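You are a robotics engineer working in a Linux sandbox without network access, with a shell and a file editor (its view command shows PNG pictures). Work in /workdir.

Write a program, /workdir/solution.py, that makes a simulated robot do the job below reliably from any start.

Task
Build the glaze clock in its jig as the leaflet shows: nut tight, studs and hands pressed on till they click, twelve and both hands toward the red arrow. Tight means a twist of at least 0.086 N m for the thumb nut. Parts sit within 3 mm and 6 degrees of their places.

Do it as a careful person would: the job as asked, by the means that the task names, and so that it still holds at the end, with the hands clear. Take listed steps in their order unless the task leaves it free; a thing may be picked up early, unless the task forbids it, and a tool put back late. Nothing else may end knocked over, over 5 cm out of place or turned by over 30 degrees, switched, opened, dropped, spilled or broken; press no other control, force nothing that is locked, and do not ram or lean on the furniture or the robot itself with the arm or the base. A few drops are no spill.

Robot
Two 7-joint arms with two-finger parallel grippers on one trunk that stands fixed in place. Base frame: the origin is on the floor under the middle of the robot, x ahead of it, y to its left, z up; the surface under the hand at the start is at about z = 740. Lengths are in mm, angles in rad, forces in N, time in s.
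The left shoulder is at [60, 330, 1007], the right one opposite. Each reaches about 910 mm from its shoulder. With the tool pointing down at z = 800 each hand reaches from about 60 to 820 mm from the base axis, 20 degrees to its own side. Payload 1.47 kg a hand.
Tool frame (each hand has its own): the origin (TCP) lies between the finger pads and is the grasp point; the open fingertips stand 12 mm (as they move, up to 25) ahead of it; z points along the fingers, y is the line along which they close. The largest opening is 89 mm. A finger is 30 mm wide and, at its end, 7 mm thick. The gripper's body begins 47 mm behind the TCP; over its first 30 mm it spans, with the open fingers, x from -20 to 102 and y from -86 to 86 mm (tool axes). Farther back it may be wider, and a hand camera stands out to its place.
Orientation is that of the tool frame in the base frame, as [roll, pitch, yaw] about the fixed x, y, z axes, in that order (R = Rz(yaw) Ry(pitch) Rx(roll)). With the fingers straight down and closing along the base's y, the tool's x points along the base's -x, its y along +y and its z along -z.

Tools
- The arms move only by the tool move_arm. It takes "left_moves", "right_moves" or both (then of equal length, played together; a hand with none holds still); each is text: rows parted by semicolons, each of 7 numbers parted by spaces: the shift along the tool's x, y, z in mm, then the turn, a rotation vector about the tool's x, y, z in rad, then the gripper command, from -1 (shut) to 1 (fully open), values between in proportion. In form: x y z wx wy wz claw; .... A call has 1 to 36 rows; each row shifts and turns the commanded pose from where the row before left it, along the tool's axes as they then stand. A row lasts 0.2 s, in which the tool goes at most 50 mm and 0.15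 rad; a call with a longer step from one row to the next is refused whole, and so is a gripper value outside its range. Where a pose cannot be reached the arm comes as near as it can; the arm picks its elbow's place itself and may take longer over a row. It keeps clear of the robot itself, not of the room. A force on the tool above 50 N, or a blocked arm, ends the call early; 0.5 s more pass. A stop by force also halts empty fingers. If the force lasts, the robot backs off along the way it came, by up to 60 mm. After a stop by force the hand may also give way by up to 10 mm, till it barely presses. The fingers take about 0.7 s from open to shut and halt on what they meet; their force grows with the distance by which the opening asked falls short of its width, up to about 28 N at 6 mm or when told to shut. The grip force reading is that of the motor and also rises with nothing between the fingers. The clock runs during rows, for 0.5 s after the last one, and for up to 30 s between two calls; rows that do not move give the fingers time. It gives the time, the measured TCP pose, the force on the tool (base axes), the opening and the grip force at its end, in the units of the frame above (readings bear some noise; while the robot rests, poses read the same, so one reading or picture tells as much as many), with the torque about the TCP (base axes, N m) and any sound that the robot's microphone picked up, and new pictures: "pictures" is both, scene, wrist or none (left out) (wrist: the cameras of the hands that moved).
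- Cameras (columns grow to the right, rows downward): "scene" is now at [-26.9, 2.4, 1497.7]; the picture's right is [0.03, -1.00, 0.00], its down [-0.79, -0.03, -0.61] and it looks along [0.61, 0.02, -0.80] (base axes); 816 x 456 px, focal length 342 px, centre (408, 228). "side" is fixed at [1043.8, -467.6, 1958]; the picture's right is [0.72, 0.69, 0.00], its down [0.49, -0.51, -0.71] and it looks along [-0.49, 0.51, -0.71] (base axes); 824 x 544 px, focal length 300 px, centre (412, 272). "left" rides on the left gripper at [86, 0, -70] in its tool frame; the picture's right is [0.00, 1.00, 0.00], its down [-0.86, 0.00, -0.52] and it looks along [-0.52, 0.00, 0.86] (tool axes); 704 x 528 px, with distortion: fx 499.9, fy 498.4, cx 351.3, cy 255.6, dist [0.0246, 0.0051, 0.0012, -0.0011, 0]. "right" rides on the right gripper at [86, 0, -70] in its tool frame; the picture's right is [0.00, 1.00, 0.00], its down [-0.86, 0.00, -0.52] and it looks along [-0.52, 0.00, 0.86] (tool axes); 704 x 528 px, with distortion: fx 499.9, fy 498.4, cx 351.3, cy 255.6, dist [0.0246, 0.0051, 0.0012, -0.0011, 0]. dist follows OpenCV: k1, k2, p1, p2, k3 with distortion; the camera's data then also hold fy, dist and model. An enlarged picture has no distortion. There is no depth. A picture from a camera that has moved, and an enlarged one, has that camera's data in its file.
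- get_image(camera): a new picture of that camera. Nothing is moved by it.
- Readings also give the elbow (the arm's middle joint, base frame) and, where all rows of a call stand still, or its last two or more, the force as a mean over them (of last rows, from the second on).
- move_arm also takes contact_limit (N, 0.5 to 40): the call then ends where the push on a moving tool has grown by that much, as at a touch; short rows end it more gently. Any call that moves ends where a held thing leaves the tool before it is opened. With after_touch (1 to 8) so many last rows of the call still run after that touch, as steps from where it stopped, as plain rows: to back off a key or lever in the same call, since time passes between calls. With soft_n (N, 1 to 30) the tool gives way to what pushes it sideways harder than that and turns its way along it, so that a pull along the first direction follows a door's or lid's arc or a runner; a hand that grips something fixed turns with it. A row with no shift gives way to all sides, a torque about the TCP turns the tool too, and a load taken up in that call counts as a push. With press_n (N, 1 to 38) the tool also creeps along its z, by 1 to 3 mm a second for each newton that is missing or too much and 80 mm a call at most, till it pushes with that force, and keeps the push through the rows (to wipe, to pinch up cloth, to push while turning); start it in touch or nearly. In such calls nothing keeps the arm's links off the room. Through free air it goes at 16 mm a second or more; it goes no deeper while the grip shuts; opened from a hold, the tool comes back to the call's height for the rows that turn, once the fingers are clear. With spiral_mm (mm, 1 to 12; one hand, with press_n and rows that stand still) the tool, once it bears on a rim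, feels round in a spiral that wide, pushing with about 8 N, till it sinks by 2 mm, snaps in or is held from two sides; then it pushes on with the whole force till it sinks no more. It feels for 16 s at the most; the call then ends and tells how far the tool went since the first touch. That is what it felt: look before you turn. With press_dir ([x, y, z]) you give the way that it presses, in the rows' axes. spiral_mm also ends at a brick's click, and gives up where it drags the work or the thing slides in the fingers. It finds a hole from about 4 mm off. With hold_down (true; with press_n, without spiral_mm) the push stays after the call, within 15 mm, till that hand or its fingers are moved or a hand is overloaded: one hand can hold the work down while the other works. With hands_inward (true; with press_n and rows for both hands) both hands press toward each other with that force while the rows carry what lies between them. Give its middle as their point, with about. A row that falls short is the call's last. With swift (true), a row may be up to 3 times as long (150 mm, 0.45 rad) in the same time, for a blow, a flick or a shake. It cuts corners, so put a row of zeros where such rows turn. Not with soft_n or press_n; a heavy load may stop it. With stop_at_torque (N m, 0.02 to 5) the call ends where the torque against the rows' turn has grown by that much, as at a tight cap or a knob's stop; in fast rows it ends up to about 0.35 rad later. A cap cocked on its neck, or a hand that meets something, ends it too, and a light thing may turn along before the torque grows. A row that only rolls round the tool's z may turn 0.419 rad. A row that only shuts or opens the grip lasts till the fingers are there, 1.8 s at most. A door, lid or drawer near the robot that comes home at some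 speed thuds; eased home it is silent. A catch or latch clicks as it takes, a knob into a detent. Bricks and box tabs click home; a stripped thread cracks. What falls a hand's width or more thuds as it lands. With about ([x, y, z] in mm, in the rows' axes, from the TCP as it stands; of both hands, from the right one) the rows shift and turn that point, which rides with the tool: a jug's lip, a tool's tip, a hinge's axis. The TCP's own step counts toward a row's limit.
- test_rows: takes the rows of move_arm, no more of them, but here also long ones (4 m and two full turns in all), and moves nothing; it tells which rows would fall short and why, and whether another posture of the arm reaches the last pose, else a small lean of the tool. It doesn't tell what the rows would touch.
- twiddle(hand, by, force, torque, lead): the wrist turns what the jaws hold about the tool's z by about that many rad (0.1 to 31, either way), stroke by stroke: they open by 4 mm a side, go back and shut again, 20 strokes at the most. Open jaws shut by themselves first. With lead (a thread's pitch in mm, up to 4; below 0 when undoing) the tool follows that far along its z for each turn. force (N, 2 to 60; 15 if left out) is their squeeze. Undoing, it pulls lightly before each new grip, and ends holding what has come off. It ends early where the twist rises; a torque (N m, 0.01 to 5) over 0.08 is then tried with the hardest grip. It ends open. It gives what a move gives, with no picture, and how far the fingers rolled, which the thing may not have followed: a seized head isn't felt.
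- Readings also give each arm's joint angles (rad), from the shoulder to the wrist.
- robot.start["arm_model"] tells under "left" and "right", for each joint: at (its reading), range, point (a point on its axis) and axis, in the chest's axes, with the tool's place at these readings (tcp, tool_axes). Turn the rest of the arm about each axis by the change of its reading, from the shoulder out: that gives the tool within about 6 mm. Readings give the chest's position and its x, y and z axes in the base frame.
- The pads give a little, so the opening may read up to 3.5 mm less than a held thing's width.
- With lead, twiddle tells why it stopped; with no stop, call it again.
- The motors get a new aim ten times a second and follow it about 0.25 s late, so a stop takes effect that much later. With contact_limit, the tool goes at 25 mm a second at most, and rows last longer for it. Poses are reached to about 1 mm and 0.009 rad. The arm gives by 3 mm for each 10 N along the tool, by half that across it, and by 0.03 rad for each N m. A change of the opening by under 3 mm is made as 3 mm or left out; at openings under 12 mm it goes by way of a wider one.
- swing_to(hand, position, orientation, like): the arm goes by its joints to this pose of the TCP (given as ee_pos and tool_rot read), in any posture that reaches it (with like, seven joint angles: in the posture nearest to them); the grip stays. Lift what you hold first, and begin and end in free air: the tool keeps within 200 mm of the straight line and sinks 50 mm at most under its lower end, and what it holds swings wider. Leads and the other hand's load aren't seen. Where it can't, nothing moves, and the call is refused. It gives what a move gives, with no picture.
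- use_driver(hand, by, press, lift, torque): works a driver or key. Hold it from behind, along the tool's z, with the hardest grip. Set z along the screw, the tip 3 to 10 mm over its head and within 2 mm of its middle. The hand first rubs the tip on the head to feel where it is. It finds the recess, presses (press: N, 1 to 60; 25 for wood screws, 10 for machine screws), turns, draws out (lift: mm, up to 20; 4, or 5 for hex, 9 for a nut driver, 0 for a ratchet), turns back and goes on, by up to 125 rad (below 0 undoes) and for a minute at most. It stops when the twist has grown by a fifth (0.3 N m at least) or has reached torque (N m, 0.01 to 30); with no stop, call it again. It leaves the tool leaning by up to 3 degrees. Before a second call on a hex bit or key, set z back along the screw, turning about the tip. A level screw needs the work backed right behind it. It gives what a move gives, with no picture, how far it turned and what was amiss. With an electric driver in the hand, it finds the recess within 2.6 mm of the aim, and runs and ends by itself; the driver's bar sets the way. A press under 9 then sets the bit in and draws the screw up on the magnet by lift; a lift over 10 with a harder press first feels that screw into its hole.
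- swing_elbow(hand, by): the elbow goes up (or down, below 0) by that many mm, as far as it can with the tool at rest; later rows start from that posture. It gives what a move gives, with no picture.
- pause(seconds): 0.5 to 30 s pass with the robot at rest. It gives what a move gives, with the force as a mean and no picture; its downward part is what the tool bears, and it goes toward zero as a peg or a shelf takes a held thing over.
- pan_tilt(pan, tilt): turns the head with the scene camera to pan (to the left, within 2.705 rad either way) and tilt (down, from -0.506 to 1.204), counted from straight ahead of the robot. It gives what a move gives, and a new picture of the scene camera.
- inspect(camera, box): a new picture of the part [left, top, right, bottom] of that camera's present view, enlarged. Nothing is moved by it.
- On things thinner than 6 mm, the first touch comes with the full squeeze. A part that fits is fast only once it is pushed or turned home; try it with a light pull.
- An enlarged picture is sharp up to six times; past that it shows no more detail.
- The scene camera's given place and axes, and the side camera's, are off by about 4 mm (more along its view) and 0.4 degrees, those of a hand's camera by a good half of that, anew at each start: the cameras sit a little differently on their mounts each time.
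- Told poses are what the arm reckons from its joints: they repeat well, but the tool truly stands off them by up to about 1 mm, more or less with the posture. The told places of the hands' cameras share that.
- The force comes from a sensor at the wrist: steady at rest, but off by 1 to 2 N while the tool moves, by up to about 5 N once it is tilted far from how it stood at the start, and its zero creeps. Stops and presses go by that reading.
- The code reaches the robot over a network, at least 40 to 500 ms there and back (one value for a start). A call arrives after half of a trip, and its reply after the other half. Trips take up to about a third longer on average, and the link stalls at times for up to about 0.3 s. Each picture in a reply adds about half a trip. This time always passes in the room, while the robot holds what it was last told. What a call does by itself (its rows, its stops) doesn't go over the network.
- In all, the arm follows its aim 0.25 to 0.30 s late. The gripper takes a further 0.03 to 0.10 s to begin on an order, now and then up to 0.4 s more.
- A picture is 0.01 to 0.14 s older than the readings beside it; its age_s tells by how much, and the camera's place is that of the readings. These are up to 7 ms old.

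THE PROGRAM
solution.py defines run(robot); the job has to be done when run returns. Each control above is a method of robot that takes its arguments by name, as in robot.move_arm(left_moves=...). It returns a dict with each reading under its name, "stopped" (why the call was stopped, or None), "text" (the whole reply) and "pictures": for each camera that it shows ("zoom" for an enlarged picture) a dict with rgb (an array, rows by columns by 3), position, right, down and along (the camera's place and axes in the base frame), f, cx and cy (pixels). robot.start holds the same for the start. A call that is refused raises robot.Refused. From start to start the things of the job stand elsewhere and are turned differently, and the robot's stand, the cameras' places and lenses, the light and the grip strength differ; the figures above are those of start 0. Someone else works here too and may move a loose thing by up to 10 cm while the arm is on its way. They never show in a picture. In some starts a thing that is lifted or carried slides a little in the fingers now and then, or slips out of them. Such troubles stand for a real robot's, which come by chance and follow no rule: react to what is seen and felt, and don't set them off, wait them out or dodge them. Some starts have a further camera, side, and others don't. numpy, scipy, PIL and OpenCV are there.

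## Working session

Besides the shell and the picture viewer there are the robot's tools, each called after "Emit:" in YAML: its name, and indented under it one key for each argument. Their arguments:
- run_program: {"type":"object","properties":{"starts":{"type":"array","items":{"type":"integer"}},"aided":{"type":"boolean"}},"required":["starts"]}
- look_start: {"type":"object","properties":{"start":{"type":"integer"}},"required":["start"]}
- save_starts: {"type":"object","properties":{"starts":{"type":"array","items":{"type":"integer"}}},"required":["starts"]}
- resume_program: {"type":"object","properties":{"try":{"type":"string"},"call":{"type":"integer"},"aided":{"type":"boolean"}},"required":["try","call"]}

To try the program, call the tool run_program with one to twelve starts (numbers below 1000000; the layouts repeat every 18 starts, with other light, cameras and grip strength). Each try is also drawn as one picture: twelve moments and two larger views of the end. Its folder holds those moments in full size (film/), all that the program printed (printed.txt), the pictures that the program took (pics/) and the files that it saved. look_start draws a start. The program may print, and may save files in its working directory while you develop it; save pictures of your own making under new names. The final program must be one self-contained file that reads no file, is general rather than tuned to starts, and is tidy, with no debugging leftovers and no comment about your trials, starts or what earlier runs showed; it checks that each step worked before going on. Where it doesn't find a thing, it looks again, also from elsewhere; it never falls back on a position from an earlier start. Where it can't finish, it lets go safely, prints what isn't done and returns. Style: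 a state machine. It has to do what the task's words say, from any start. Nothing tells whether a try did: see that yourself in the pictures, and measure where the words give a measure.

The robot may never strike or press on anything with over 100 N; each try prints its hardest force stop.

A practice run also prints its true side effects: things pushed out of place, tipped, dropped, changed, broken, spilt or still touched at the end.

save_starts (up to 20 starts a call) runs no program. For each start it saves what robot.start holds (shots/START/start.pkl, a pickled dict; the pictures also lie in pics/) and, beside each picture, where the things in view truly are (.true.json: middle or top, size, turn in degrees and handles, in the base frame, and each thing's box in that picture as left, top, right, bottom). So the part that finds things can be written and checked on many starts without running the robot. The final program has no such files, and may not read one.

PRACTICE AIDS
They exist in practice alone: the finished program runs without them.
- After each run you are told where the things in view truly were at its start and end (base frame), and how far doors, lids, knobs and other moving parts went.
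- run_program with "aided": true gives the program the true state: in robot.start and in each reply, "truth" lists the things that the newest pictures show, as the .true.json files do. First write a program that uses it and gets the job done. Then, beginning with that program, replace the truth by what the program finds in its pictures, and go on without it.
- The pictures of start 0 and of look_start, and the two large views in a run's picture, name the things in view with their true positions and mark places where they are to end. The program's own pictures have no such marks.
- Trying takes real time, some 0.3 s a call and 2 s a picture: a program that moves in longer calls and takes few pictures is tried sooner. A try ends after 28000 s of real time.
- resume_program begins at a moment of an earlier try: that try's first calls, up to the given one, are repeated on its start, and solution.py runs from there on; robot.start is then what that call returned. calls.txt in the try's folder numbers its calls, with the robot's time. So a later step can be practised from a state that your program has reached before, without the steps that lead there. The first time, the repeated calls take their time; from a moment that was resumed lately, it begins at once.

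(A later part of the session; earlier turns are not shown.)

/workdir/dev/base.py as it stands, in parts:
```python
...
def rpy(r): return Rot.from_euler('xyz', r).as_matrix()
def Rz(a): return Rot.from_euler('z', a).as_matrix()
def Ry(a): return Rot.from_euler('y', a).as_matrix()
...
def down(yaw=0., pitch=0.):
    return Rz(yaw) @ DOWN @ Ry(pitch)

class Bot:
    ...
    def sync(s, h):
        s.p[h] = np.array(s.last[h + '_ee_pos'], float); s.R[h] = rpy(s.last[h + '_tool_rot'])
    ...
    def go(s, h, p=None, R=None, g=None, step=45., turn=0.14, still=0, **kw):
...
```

```bash
cd /workdir; cat >> dev/base.py <<'E'

def axang(a, t):
    K = np.array([[0,-a[2],a[1]],[a[2],0,-a[0]],[-a[1],a[0],0]])
    return np.eye(3) + math.sin(t)*K + (1-math.cos(t))*K@K
class Kin:
    def __init__(s, start, h):
        m = start['arm_model'][h]
        C = np.array(start['chest axes']).T; c = np.array(start['chest position'])
        s.q0 = np.array(m['at']); s.lim = np.array(m['range'])
        s.pt = np.array(m['point'])@C.T + c; s.ax = np.array(m['axis'])@C.T
        s.ax /= np.linalg.norm(s.ax,axis=1)[:,None]
        s.tcp = C@np.array(m['tcp']) + c; s.Rt = Rot.from_matrix(C@np.array(m['tool_axes']).T).as_matrix()
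        s.sg = np.sign(s.ax[0][2])
    def fk(s, q):
        R = np.eye(3); t = np.zeros(3); P=[]; A=[]
        for i in range(7):
            P.append(R@s.pt[i]+t); A.append(R@s.ax[i])
            Ri = axang(s.ax[i], q[i]-s.q0[i])
            t = t + R@(s.pt[i]-Ri@s.pt[i]); R = R@Ri
        return R@s.tcp+t, R@s.Rt, np.array(P), np.array(A)
    def ik(s, p, R, q3=0.):
        w = p - 200*R[:,2] - s.pt[0]
        q = np.array([s.sg*math.atan2(w[1], w[0]) - q3*0.7, 0.4, q3, 1.7, 0, 1.3, 0])
        free = [0,1,3,4,5,6]
        for it in range(60):
            pp, RR, P, A = s.fk(q)
            if it == 0:
                d = RR.T@R; q[6] += math.atan2(d[1,0]-d[0,1], d[0,0]+d[1,1])*np.sign(A[6]@RR[:,2]); continue
            e = np.r_[(p-pp)/300, Rot.from_matrix(R@RR.T).as_rotvec()]
            if np.abs(e).max() < 1e-4: break
            J = np.r_[np.cross(A, pp-P).T/300, A.T][:,free]
            dq = J.T@np.linalg.solve(J@J.T+1e-3*np.eye(6), e)
            q[free] += dq*min(1, 0.5/np.abs(dq).max())
        q[6] = (q[6]+math.pi)%(2*math.pi)-math.pi
        return q, np.abs(e).max()
def swing(b, h, p, R, q3=0.):
    k = Kin(b.r.start, h); p = np.array(p, float)
    q, e = k.ik(p, R, q3)
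    t0 = b.last['time_s']
    try:
        b.last = b.r.swing_to(hand=h, position=[float(v) for v in p], orientation=[float(v) for v in Rot.from_matrix(R).as_euler('xyz')], like=[float(v) for v in q])
    except b.r.Refused as ex:
        print('refused', ex, q); return
    b.sync(h)
    print('swing', h, p, 'q', np.round(q,2), round(e,4), 'got', b.last[h+'_joint angles'], 'err', np.round(b.p[h]-p,1), 'dt', round(b.last['time_s']-t0,1), b.last['stopped'])
def zoom_at(robot, b, h, P, half):
    """enlarged picture of hand h's camera round base point P, half width in mm"""
    R = rpy(b.last[h+'_tool_rot']); c = np.array(b.last[h+'_ee_pos']) + R@[86,0,-70]
    A = np.array([[0,1,0],[-.8555,0,-.5177],[-.5177,0,.8555]])@R.T
    v = A@(np.array(P)-c); pic = robot.start['pictures'][h]
    u0, v0 = pic['cx']+pic['f']*v[0]/v[2], pic['cy']+pic['f']*v[1]/v[2]
    r = max(pic['f']*half/v[2], 59)
    u0 = min(max(u0, r), 704-r); v0 = min(max(v0, .75*r), 528-.75*r)
    return robot.inspect(camera=h, box=[int(u0-r), int(v0-.75*r), int(u0+r), int(v0+.75*r)])
def cam_pose(P, dist, az, el):
    """tool pose whose camera looks at P from direction az (where the camera stands), el from the vertical"""
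    R = down(az+math.pi, math.radians(31.18)-el)
    al = R@[-.5177,0,.8555]
    return np.array(P)-dist*al-R@[86,0,-70], R
E
cat > dev/ex2.py <<'E'
def run(robot):
    b = Bot(robot); pi = math.pi; rad = math.radians
    log = []
    # parts from above and from the side
    p, R = cam_pose([595, 0, 755], 260, 0, 0); swing(b, 'left', p, R); zoom_at(robot, b, 'left', [595,0,755], 150)
    p, R = cam_pose([595, 0, 755], 260, rad(120), rad(55)); swing(b, 'left', p, R); zoom_at(robot, b, 'left', [595,0,755], 120)
    p, R = cam_pose([555, 107, 765], 200, rad(150), rad(62)); swing(b, 'left', p, R); zoom_at(robot, b, 'left', [555,107,765], 55)
    p, R = cam_pose([586, 340, 750], 220, rad(180), rad(55)); swing(b, 'left', p, R); zoom_at(robot, b, 'left', [586,340,750], 100)
    zoom_at(robot, b, 'left', [650,340,750], 40)
    p, R = cam_pose([468, 98, 748], 170, rad(180), rad(5)); swing(b, 'left', p, R); zoom_at(robot, b, 'left', [468,98,748], 20)
    swing(b, 'left', [400, 400, 950], down(pi))
    p, R = cam_pose([530, -240, 760], 190, rad(180), rad(65)); swing(b, 'right', p, R); zoom_at(robot, b, 'right', [530,-236,760], 45)
    zoom_at(robot, b, 'right', [535,-330,760], 45)
    p, R = cam_pose([535, -330, 760], 190, rad(-90), rad(65)); swing(b, 'right', p, R); zoom_at(robot, b, 'right', [535,-340,760], 45)
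    # the two hands before each other
    s = math.sqrt(.5)
    zA = np.array([0, s, -s]); xA = np.array([0, -s, -s]); RA = np.c_[xA, np.cross(zA, xA), zA]
    zB = xA; xB = np.array([-1., 0, 0]); RB = np.c_[xB, np.cross(zB, xB), zB]
    H = np.array([450., 0, 920])
    swing(b, 'right', H - 20*zA, RA)
    swing(b, 'left', H - 110*zB, RB)
    b.go('right', g=16/44.5-1, still=4); b.go('left', g=30/44.5-1, still=4)
    print(b.last['text'])
    robot.get_image(camera='left'); robot.get_image(camera='right')
    for d in (70, 50, 42):
        r = b.go('left', H - d*zB, contact_limit=5)
    print(r['text'])
    robot.get_image(camera='left'); robot.get_image(camera='right')
    robot.inspect(camera='scene', box=[340, 190, 480, 270])
    r = b.go('left', H - 25*zB, contact_limit=3)
    print(r['text'])
    b.go('left', H - 110*zB)
E
cat dev/base.py dev/ex2.py > solution.py
```

```text
(no output)
```

Emit:
run_program:
  starts: [0]

```text
start 0: the program ran to its end; ended at 55 s after 31 calls; force stops 0; side effects: none; picture: runs/003_start0/film.png
truly, at the start (base frame, mm): clock movement middle [555.0, 107.0, 765.0], turned -121.0 degrees; clock face middle [586.0, 340.0, 750.0], turned 55.0 degrees; brass washer middle [530.0, -213.0, 759.0], turned -95.0 degrees; thumb nut middle [526.0, -259.0, 762.0], turned -95.0 degrees; hour stud middle [678.0, 97.0, 748.0], turned -52.0 degrees; hour stud middle [735.0, -367.0, 748.0], turned -39.0 degrees; hour stud middle [738.0, -327.0, 748.0], turned -161.0 degrees; hour stud middle [684.0, -369.0, 748.0], turned -144.0 degrees; hour stud middle [468.0, 98.0, 748.0], turned -19.0 degrees; hour stud middle [570.0, -415.0, 748.0], turned 82.0 degrees; hour stud middle [648.0, -429.0, 748.0],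 turned -56.0 degrees; hour stud middle [546.0, -136.0, 748.0], turned -74.0 degrees; hour stud middle [493.0, -29.0, 748.0], turned 150.0 degrees; hour stud middle [405.0, -320.0, 748.0], turned 147.0 degrees; hour stud middle [771.0, -129.0, 748.0], turned 87.0 degrees; hour stud middle [524.0, -107.0, 748.0], turned 59.0 degrees
truly, at the end (base frame, mm): clock movement middle [555.0, 107.0, 765.0], turned -121.0 degrees; clock face middle [586.0, 340.0, 750.0], turned 55.0 degrees; brass washer middle [530.0, -213.0, 759.0], turned -95.0 degrees; thumb nut middle [526.0, -259.0, 762.0], turned -95.0 degrees; hour stud middle [468.0, 98.0, 748.0], turned -19.0 degrees; hour stud middle [570.0, -415.0, 748.0], turned 82.0 degrees; hour stud middle [546.0, -136.0, 748.0], turned -74.0 degrees; hour stud middle [493.0, -29.0, 748.0], turned 150.0 degrees; hour stud middle [405.0, -320.0, 748.0], turned 147.0 degrees; hour stud middle [771.0, -129.0, 748.0], turned 87.0 degrees; hour stud middle [524.0, -107.0, 748.0], turned 59.0 degrees; hour hand middle [536.0, -306.0, 762.0], turned -95.0 degrees; minute hand middle [541.0, -353.0, 764.0], turned -95.0 degrees; fittings board middle [545.0, -284.0, 751.0], turned -95.0 degrees; stud board middle [665.0, -245.0, 746.0], turned -90.0 degrees
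.0, 0.0], [0.0, 1.0, 0.0], [0.0, 0.0, 1.0]]
head pan, tilt: [0.033, 0.92]
go left [450.   49.5 969.5] err [-0.5  0.1 -0.3] 0.0028 w 29.4 F [0.7, 0.6, 0.3] stop None t 47.7
go left [450.   35.4 955.4] err [-0.4 -0.7 -0.3] 0.0028 w 29.4 F [0.8, 0.4, 0.3] stop None t 49.3
go left [450.   29.7 949.7] err [-0.3 -0.1 -0.6] 0.0028 w 29.4 F [0.8, 0.4, 0.5] stop None t 50.5
time_s: 50.5
left_ee_pos: [449.7, 29.6, 949.1]
left_tool_rot: [-2.358, -0.002, -3.142]
left_ft_force: [0.8, 0.4, 0.5]
left_wrist_torque: [-0.01, 0.13, -0.06]
left_width: 29.4
left_grip_force: 0.1
left_joint angles: [0.332, -0.052, 0.089, 2.323, 1.07, 0.833, 2.819]
left_elbow: [93.2, 314.0, 1302.0]
right_ee_pos: [450.2, -13.9, 934.2]
right_tool_rot: [-3.141, 0.785, -1.569]
right_ft_force: [0.2, 0.1, -0.1]
right_wrist_torque: [0.0, 0.01, 0.02]
right_width: 15.7
right_grip_force: 0.1
right_joint angles: [0.37, -0.005, 0.096, 2.313, 1.114, 0.782, 1.222]
right_elbow: [106.1, -307.0, 1300.1]
left joints allow a turn about the tool's z of: [5.76, -0.175]
chest position: [-0.0, -0.3, 1007.0]
chest axes: [[1.0, 0.0, 0.0], [0.0, 1.0, 0.0], [0.0, 0.0, 1.0]]
head pan, tilt: [0.033, 0.92]
go left [450.   17.7 937.7] err [0.5 8.7 9.5] 0.0028 w 29.4 F [0.7, 0.9, 0.6] stop stopped in row 1 (left hand): the force on the tool changed by as much as was asked (hand on the other arm); the commanded pose now lies on the row's line, as far along as the tool got t 53.2
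time_s: 53.2
left_ee_pos: [450.5, 26.4, 947.2]
left_tool_rot: [-2.358, -0.002, -3.142]
left_ft_force: [0.7, 0.9, 0.6]
left_wrist_torque: [-0.03, 0.11, -0.05]
left_width: 29.4
left_grip_force: 0.0
left_joint angles: [0.335, -0.044, 0.094, 2.32, 1.077, 0.822, 2.817]
left_elbow: [95.9, 312.1, 1301.8]
right_ee_pos: [450.5, -15.6, 933.3]
right_tool_rot: [-3.141, 0.785, -1.569]
right_ft_force: [0.1, 0.0, -0.5]
right_wrist_torque: [0.0, 0.01, 0.01]
right_width: 15.7
right_grip_force: 0.0
right_joint angles: [0.367, -0.003, 0.094, 2.314, 1.114, 0.784, 1.216]
right_elbow: [106.1, -307.0, 1300.1]
left joints allow a turn about the tool's z of: [5.76, -0.175]
chest position: [-0.0, -0.3, 1007.0]
chest axes: [[1.0, 0.0, 0.0], [0.0, 1.0, 0.0], [0.0, 0.0, 1.0]]
head pan, tilt: [0.033, 0.92]
stopped in row 1 (left hand): the force on the tool changed by as much as was asked (hand on the other arm); the commanded pose now lies on the row's line, as far along as the tool got
go left [450.   77.8 997.8] err [-1.4  0.2 -1.3] 0.002 w 29.4 F [0.9, 0.6, 0.4] stop None t 54.4
```

```bash
ls /workdir/runs/*/pics | tail -50 | grep png | tr '\n' ' '
```

```text
011_zoom.png 013_left.png 014_left.png 016_left.png 019_right.png 020_right.png 000_left.png 000_right.png 000_scene.png 000_side.png 003_zoom.png 005_zoom.png 007_zoom.png 010_zoom.png 011_zoom.png 014_zoom.png 018_zoom.png 019_zoom.png 021_zoom.png 028_left.png 029_right.png 035_left.png 036_right.png 037_zoom.png 
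```

```bash
cd /workdir; cat > dev/mont.py <<'E'
import sys
from PIL import Image
out, cols = sys.argv[1], int(sys.argv[2]); sc=float(sys.argv[3])
ims=[Image.open(f).convert('RGB') for f in sys.argv[4:]]
ims=[i.resize((int(i.width*sc),int(i.height*sc)),Image.LANCZOS) for i in ims]
w=max(i.width for i in ims); h=max(i.height for i in ims)
W=Image.new('RGB',(w*cols,h*((len(ims)+cols-1)//cols)))
for j,i in enumerate(ims): W.paste(i,((j%cols)*w,(j//cols)*h))
W.save(out)
E
d=runs/003_start0/pics; grep -E "^(swing|refused|go)" runs/003_start0/printed.txt | cut -c1-220; python3 dev/mont.py view/a.png 2 1 $d/003_zoom.png $d/005_zoom.png $d/007_zoom.png $d/010_zoom.png;  python3 dev/mont.py view/b.png 2 1 $d/014_zoom.png $d/018_zoom.png $d/019_zoom.png $d/021_zoom.png; python3 dev/mont.py view/c.png 2 1 $d/028_left.png $d/029_right.png $d/035_left.png $d/036_right.png $d/037_zoom.png $d/011_zoom.png
```

```text
swing left [5.57663860e+02 4.57235846e-15 9.10573365e+02] q [ 0.64  0.26  0.    2.04 -0.7   0.5   1.21] 0.0001 got [0.642, 0.258, 0.002, 2.037, -0.712, 0.503, 1.218] err [ 0.3 -0.6 -0.1] dt 5.2 None
swing left [541.98844508  91.81870652 874.81719193] q [0.42 0.17 0.   2.23 0.56 0.46 2.04] 0.0 got [0.384, 0.175, 0.033, 2.227, 0.56, 0.461, 2.046] err [-0.3  0.3 -0.3] dt 2.8 None
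swing left [497.09679301 140.43043215 842.83627963] q [ 0.56  0.09  0.    2.53  1.14 -0.02  2.04] 0.0 got [0.398, 0.089, 0.169, 2.529, 1.131, -0.038, 2.037] err [-0.3  0.1  0.1] dt 2.1 None
swing left [512.74120521 340.         846.8753236 ] q [-0.02 -0.02  0.    2.64  0.06  0.1   3.06] 0.0 got [0.264, -0.023, -0.283, 2.644, 0.047, 0.105, 3.079] err [-0.4 -0.  -0.1] dt 2.6 None
swing left [499.47846399  98.         816.58266261] q [ 0.4   0.6   0.    1.64  0.18  1.34 -2.82] 0.0 got [0.354, 0.606, 0.065, 1.627, 0.143, 1.34, -2.789] err [ 0.3  0.1 -0.3] dt 8.3 None
swing left [400. 400. 950.] q [-0.2  -0.4   0.    2.48 -0.    1.06 -0.2 ] 0.0 got [-0.211, -0.398, 0.007, 2.484, 0.005, 1.058, -0.206] err [-0.3  0.1 -0.3] dt 4.4 None
swing right [ 468.21972136 -240.          830.00441389] q [ 0.08 -0.01  0.    2.58 -1.98  0.05 -1.1 ] 0.0001 got [-0.026, -0.009, 0.098, 2.581, -1.977, 0.04, -1.101] err [-1.   0.  -0.2] dt 2.6 None
swing right [ 535.         -391.78027864  830.00441389] q [-0.35  0.38  0.    2.01  0.63  1.08  0.82] 0.0001 got [-0.349, 0.382, -0.007, 2.002, 0.634, 1.087, 0.817] err [ 0.6 -0.4 -0.4] dt 4.8 None
swing right [450.         -14.14213562 934.14213562] q [ 0.47 -0.    0.    2.31  1.12  0.78  1.22] 0.0 got [0.37, -0.005, 0.096, 2.313, 1.114, 0.78, 1.222] err [-0.1  0.9  0.2] dt 2.4 None
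swing left [450.          77.78174593 997.78174593] q [ 0.28 -0.18  0.    2.32  0.94  0.99  2.88] 0.0 got [0.265, -0.18, 0.016, 2.316, 0.944, 0.997, 2.887] err [0.3 0.  0.2] dt 4.5 None
go right [449.9 -13.2 934.3] err [ 0.3 -0.8 -0.1] 0.001 w 15.7 F [0.3, 0.1, 0.1] stop None t 42.1
go left [450.3  77.8 998. ] err [ 0.   0.2 -0.2] 0.002 w 29.4 F [0.7, 0.5, 0.5] stop None t 44.4
go left [450.   49.5 969.5] err [-0.5  0.1 -0.3] 0.0028 w 29.4 F [0.7, 0.6, 0.3] stop None t 47.7
go left [450.   35.4 955.4] err [-0.4 -0.7 -0.3] 0.0028 w 29.4 F [0.8, 0.4, 0.3] stop None t 49.3
go left [450.   29.7 949.7] err [-0.3 -0.1 -0.6] 0.0028 w 29.4 F [0.8, 0.4, 0.5] stop None t 50.5
go left [450.   17.7 937.7] err [0.5 8.7 9.5] 0.0028 w 29.4 F [0.7, 0.9, 0.6] stop stopped in row 1 (left hand): the force on the tool changed by as much as was asked (hand on the other arm); the commanded pose now lies 
go left [450.   77.8 997.8] err [-1.4  0.2 -1.3] 0.002 w 29.4 F [0.9, 0.6, 0.4] stop None t 54.4
```

View /workdir/view/a.png

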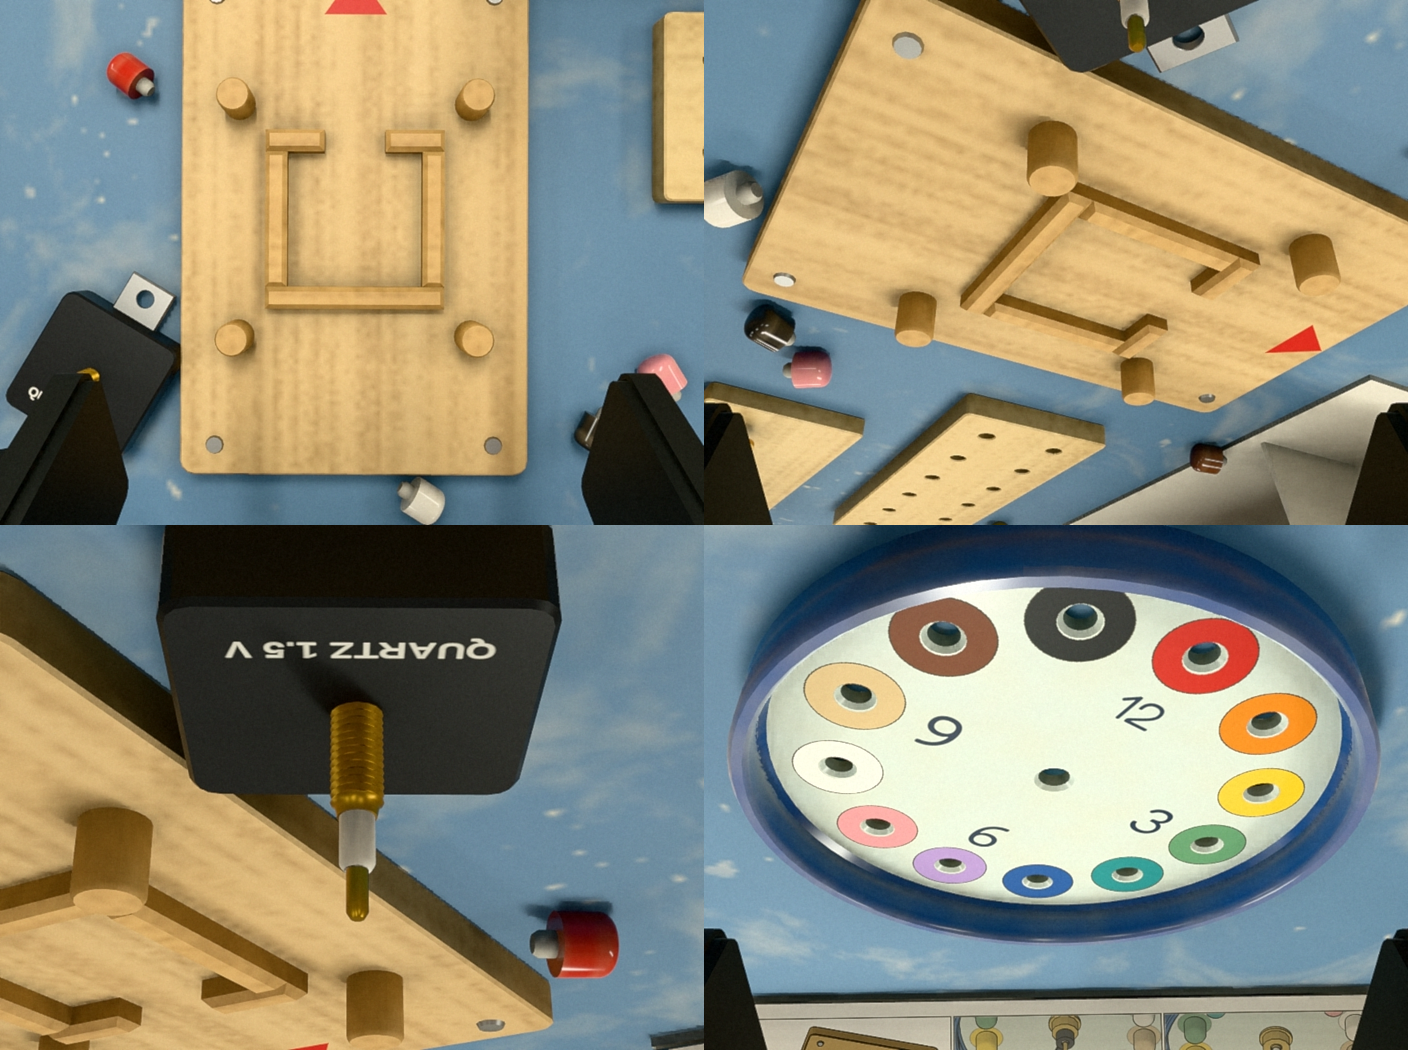

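View /workdir/view/b.png

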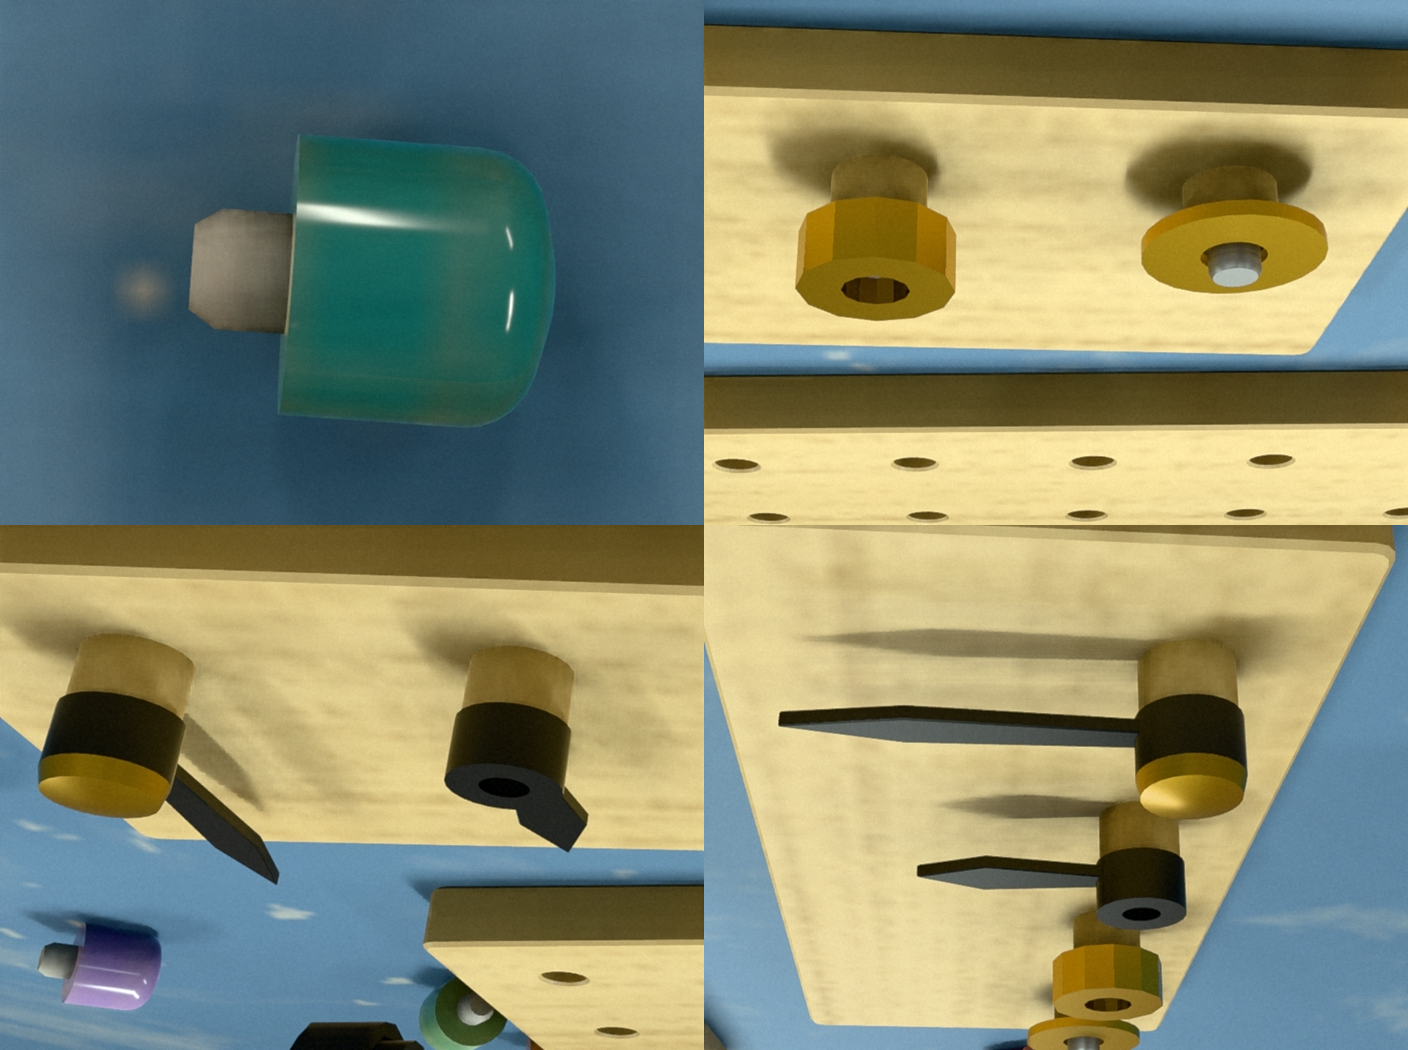

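View /workdir/view/c.png

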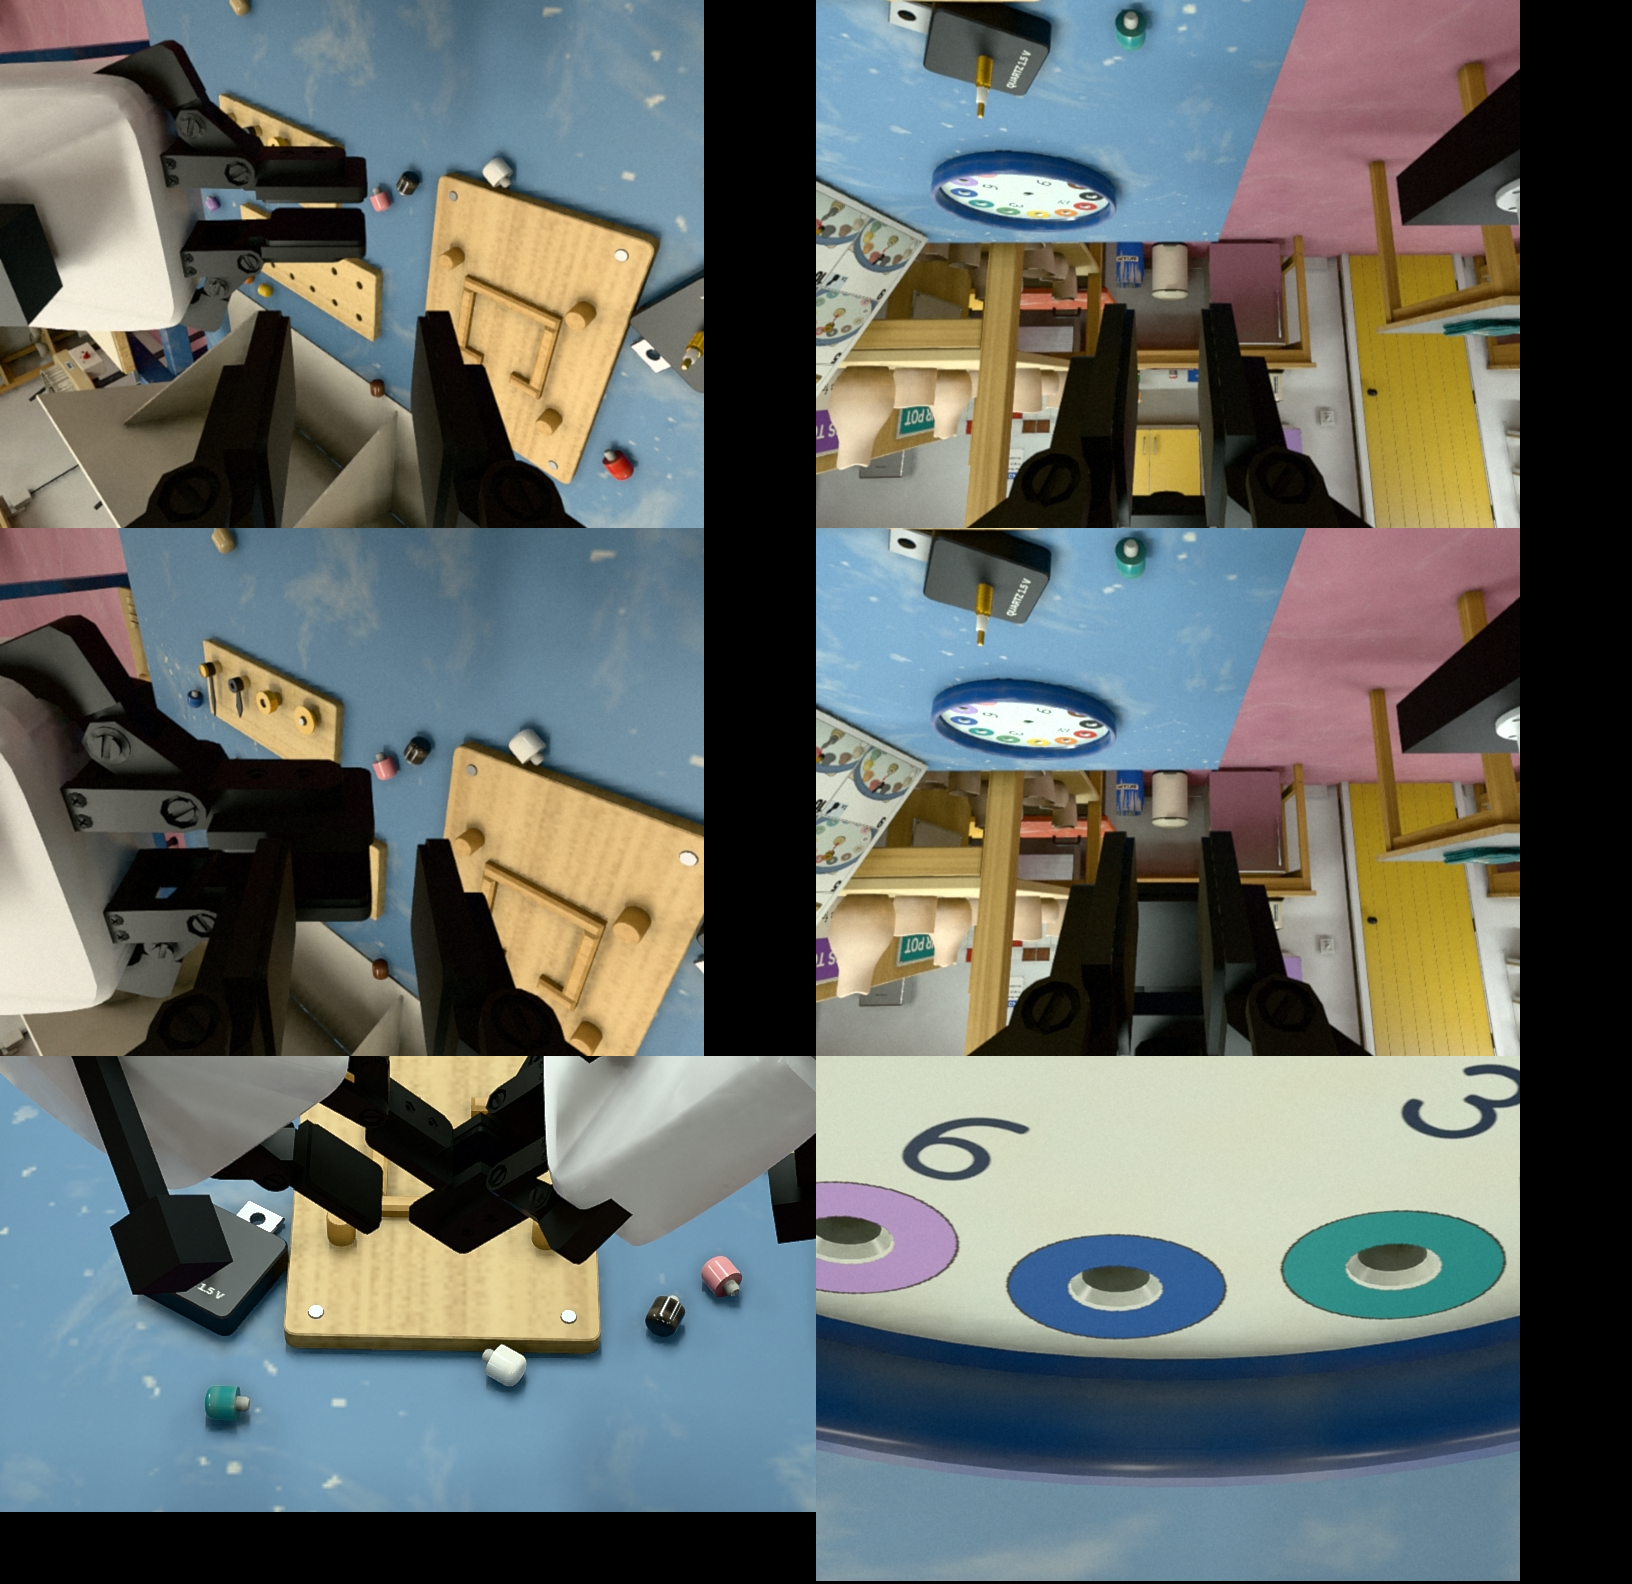

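```bash
cd /workdir
cat > dev/ex3.py <<'E'
def scene_box(pic, P, half):
    v = np.array([pic['right'], pic['down'], pic['along']]) @ (np.array(P) - pic['position'])
    u0, v0 = pic['cx'] + pic['f']*v[0]/v[2], pic['cy'] + pic['f']*v[1]/v[2]
    r = pic['f']*half/v[2]; q = r*456/816
    return [int(u0-r), int(v0-q), int(u0+r), int(v0+q)]
def run(robot):
    b = Bot(robot); pi = math.pi; rad = math.radians
    data = []
    def keep(tag, r):
        for k, p in r['pictures'].items():
            data.append(dict(tag=tag, cam=k, pic=p, truth=r.get('truth'), read={k: v for k, v in b.last.items() if k not in ('pictures', 'truth')}))
    swing(b, 'left', [330, 430, 1000], down(pi+.3)); swing(b, 'right', [330, -430, 1000], down(pi-.3))
    r = robot.get_image(camera='scene'); keep('scene', r); pic = r['pictures']['scene']
    T = {}
    def note(r):
        tr = r.get('truth'); tr = tr['things'] if isinstance(tr, dict) else tr
        for t in tr or []: T[(t['name'], tuple(t['centre']))] = t
    note(robot.start); note(r)
    def one(n): return np.array([t['centre'] for t in T.values() if t['name'] == n][0])
    J = one('brass washer') + [66, 213, 0]; J[2] = 752
    for dy in (300, 0, -300):
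        for dx in (-110, 110):
            r = robot.inspect(camera='scene', box=scene_box(pic, J+[dx, dy, -10], 200)); keep('scenezoom', r); note(r)
    def look(h, P, yaw, up, half, tag, dx=0):
        R = down(yaw); p = np.array(P, float) + [0, 0, up] + R[:,0]*dx
        k = Kin(robot.start, h)
        for t in (0, .15, .3, .45):
            az = math.atan2(p[1]-k.pt[0][1], p[0]-k.pt[0][0])
            Rt = Rz(az)@Ry(-t)@Rz(-az); pp = np.array(P)+Rt@(p-P)
            if k.ik(pp, Rt@R)[1] < 1e-3 and k.ik(pp, Rt@R)[0][3] < 3: break
        swing(b, h, pp, Rt@R)
        keep(tag, zoom_at(robot, b, h, P, half) if half else robot.get_image(camera=h))
    look('left', one('clock face'), pi, 130, 0, 'face')
    look('left', one('clock movement'), pi, 90, 75, 'movement')
    look('left', J, pi, 170, 0, 'jig')
    swing(b, 'left', [330, 430, 1000], down(pi+.3))
    look('right', one('brass washer')+[5, -70, 0], pi, 110, 0, 'fittings')
    studs = [t for t in T.values() if t['name'] == 'hour stud' and t['centre'][1] < 60 and t['centre'][0] < J[0]+130]
    studs.sort(key=lambda t: (-abs(t['tilt']-92), t['centre'][1]))
    for i, t in enumerate(studs[:6]):
        look('right', t['centre'], pi+(0.6 if i % 2 else 0), 80, 55, 'stud')
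    pickle.dump(dict(data=data, truth=list(T.values()), start={k: v for k, v in robot.start.items()}), open('data.pkl', 'wb'))
E
cat dev/base.py dev/ex3.py > solution.py
```

```text
(no output)
```

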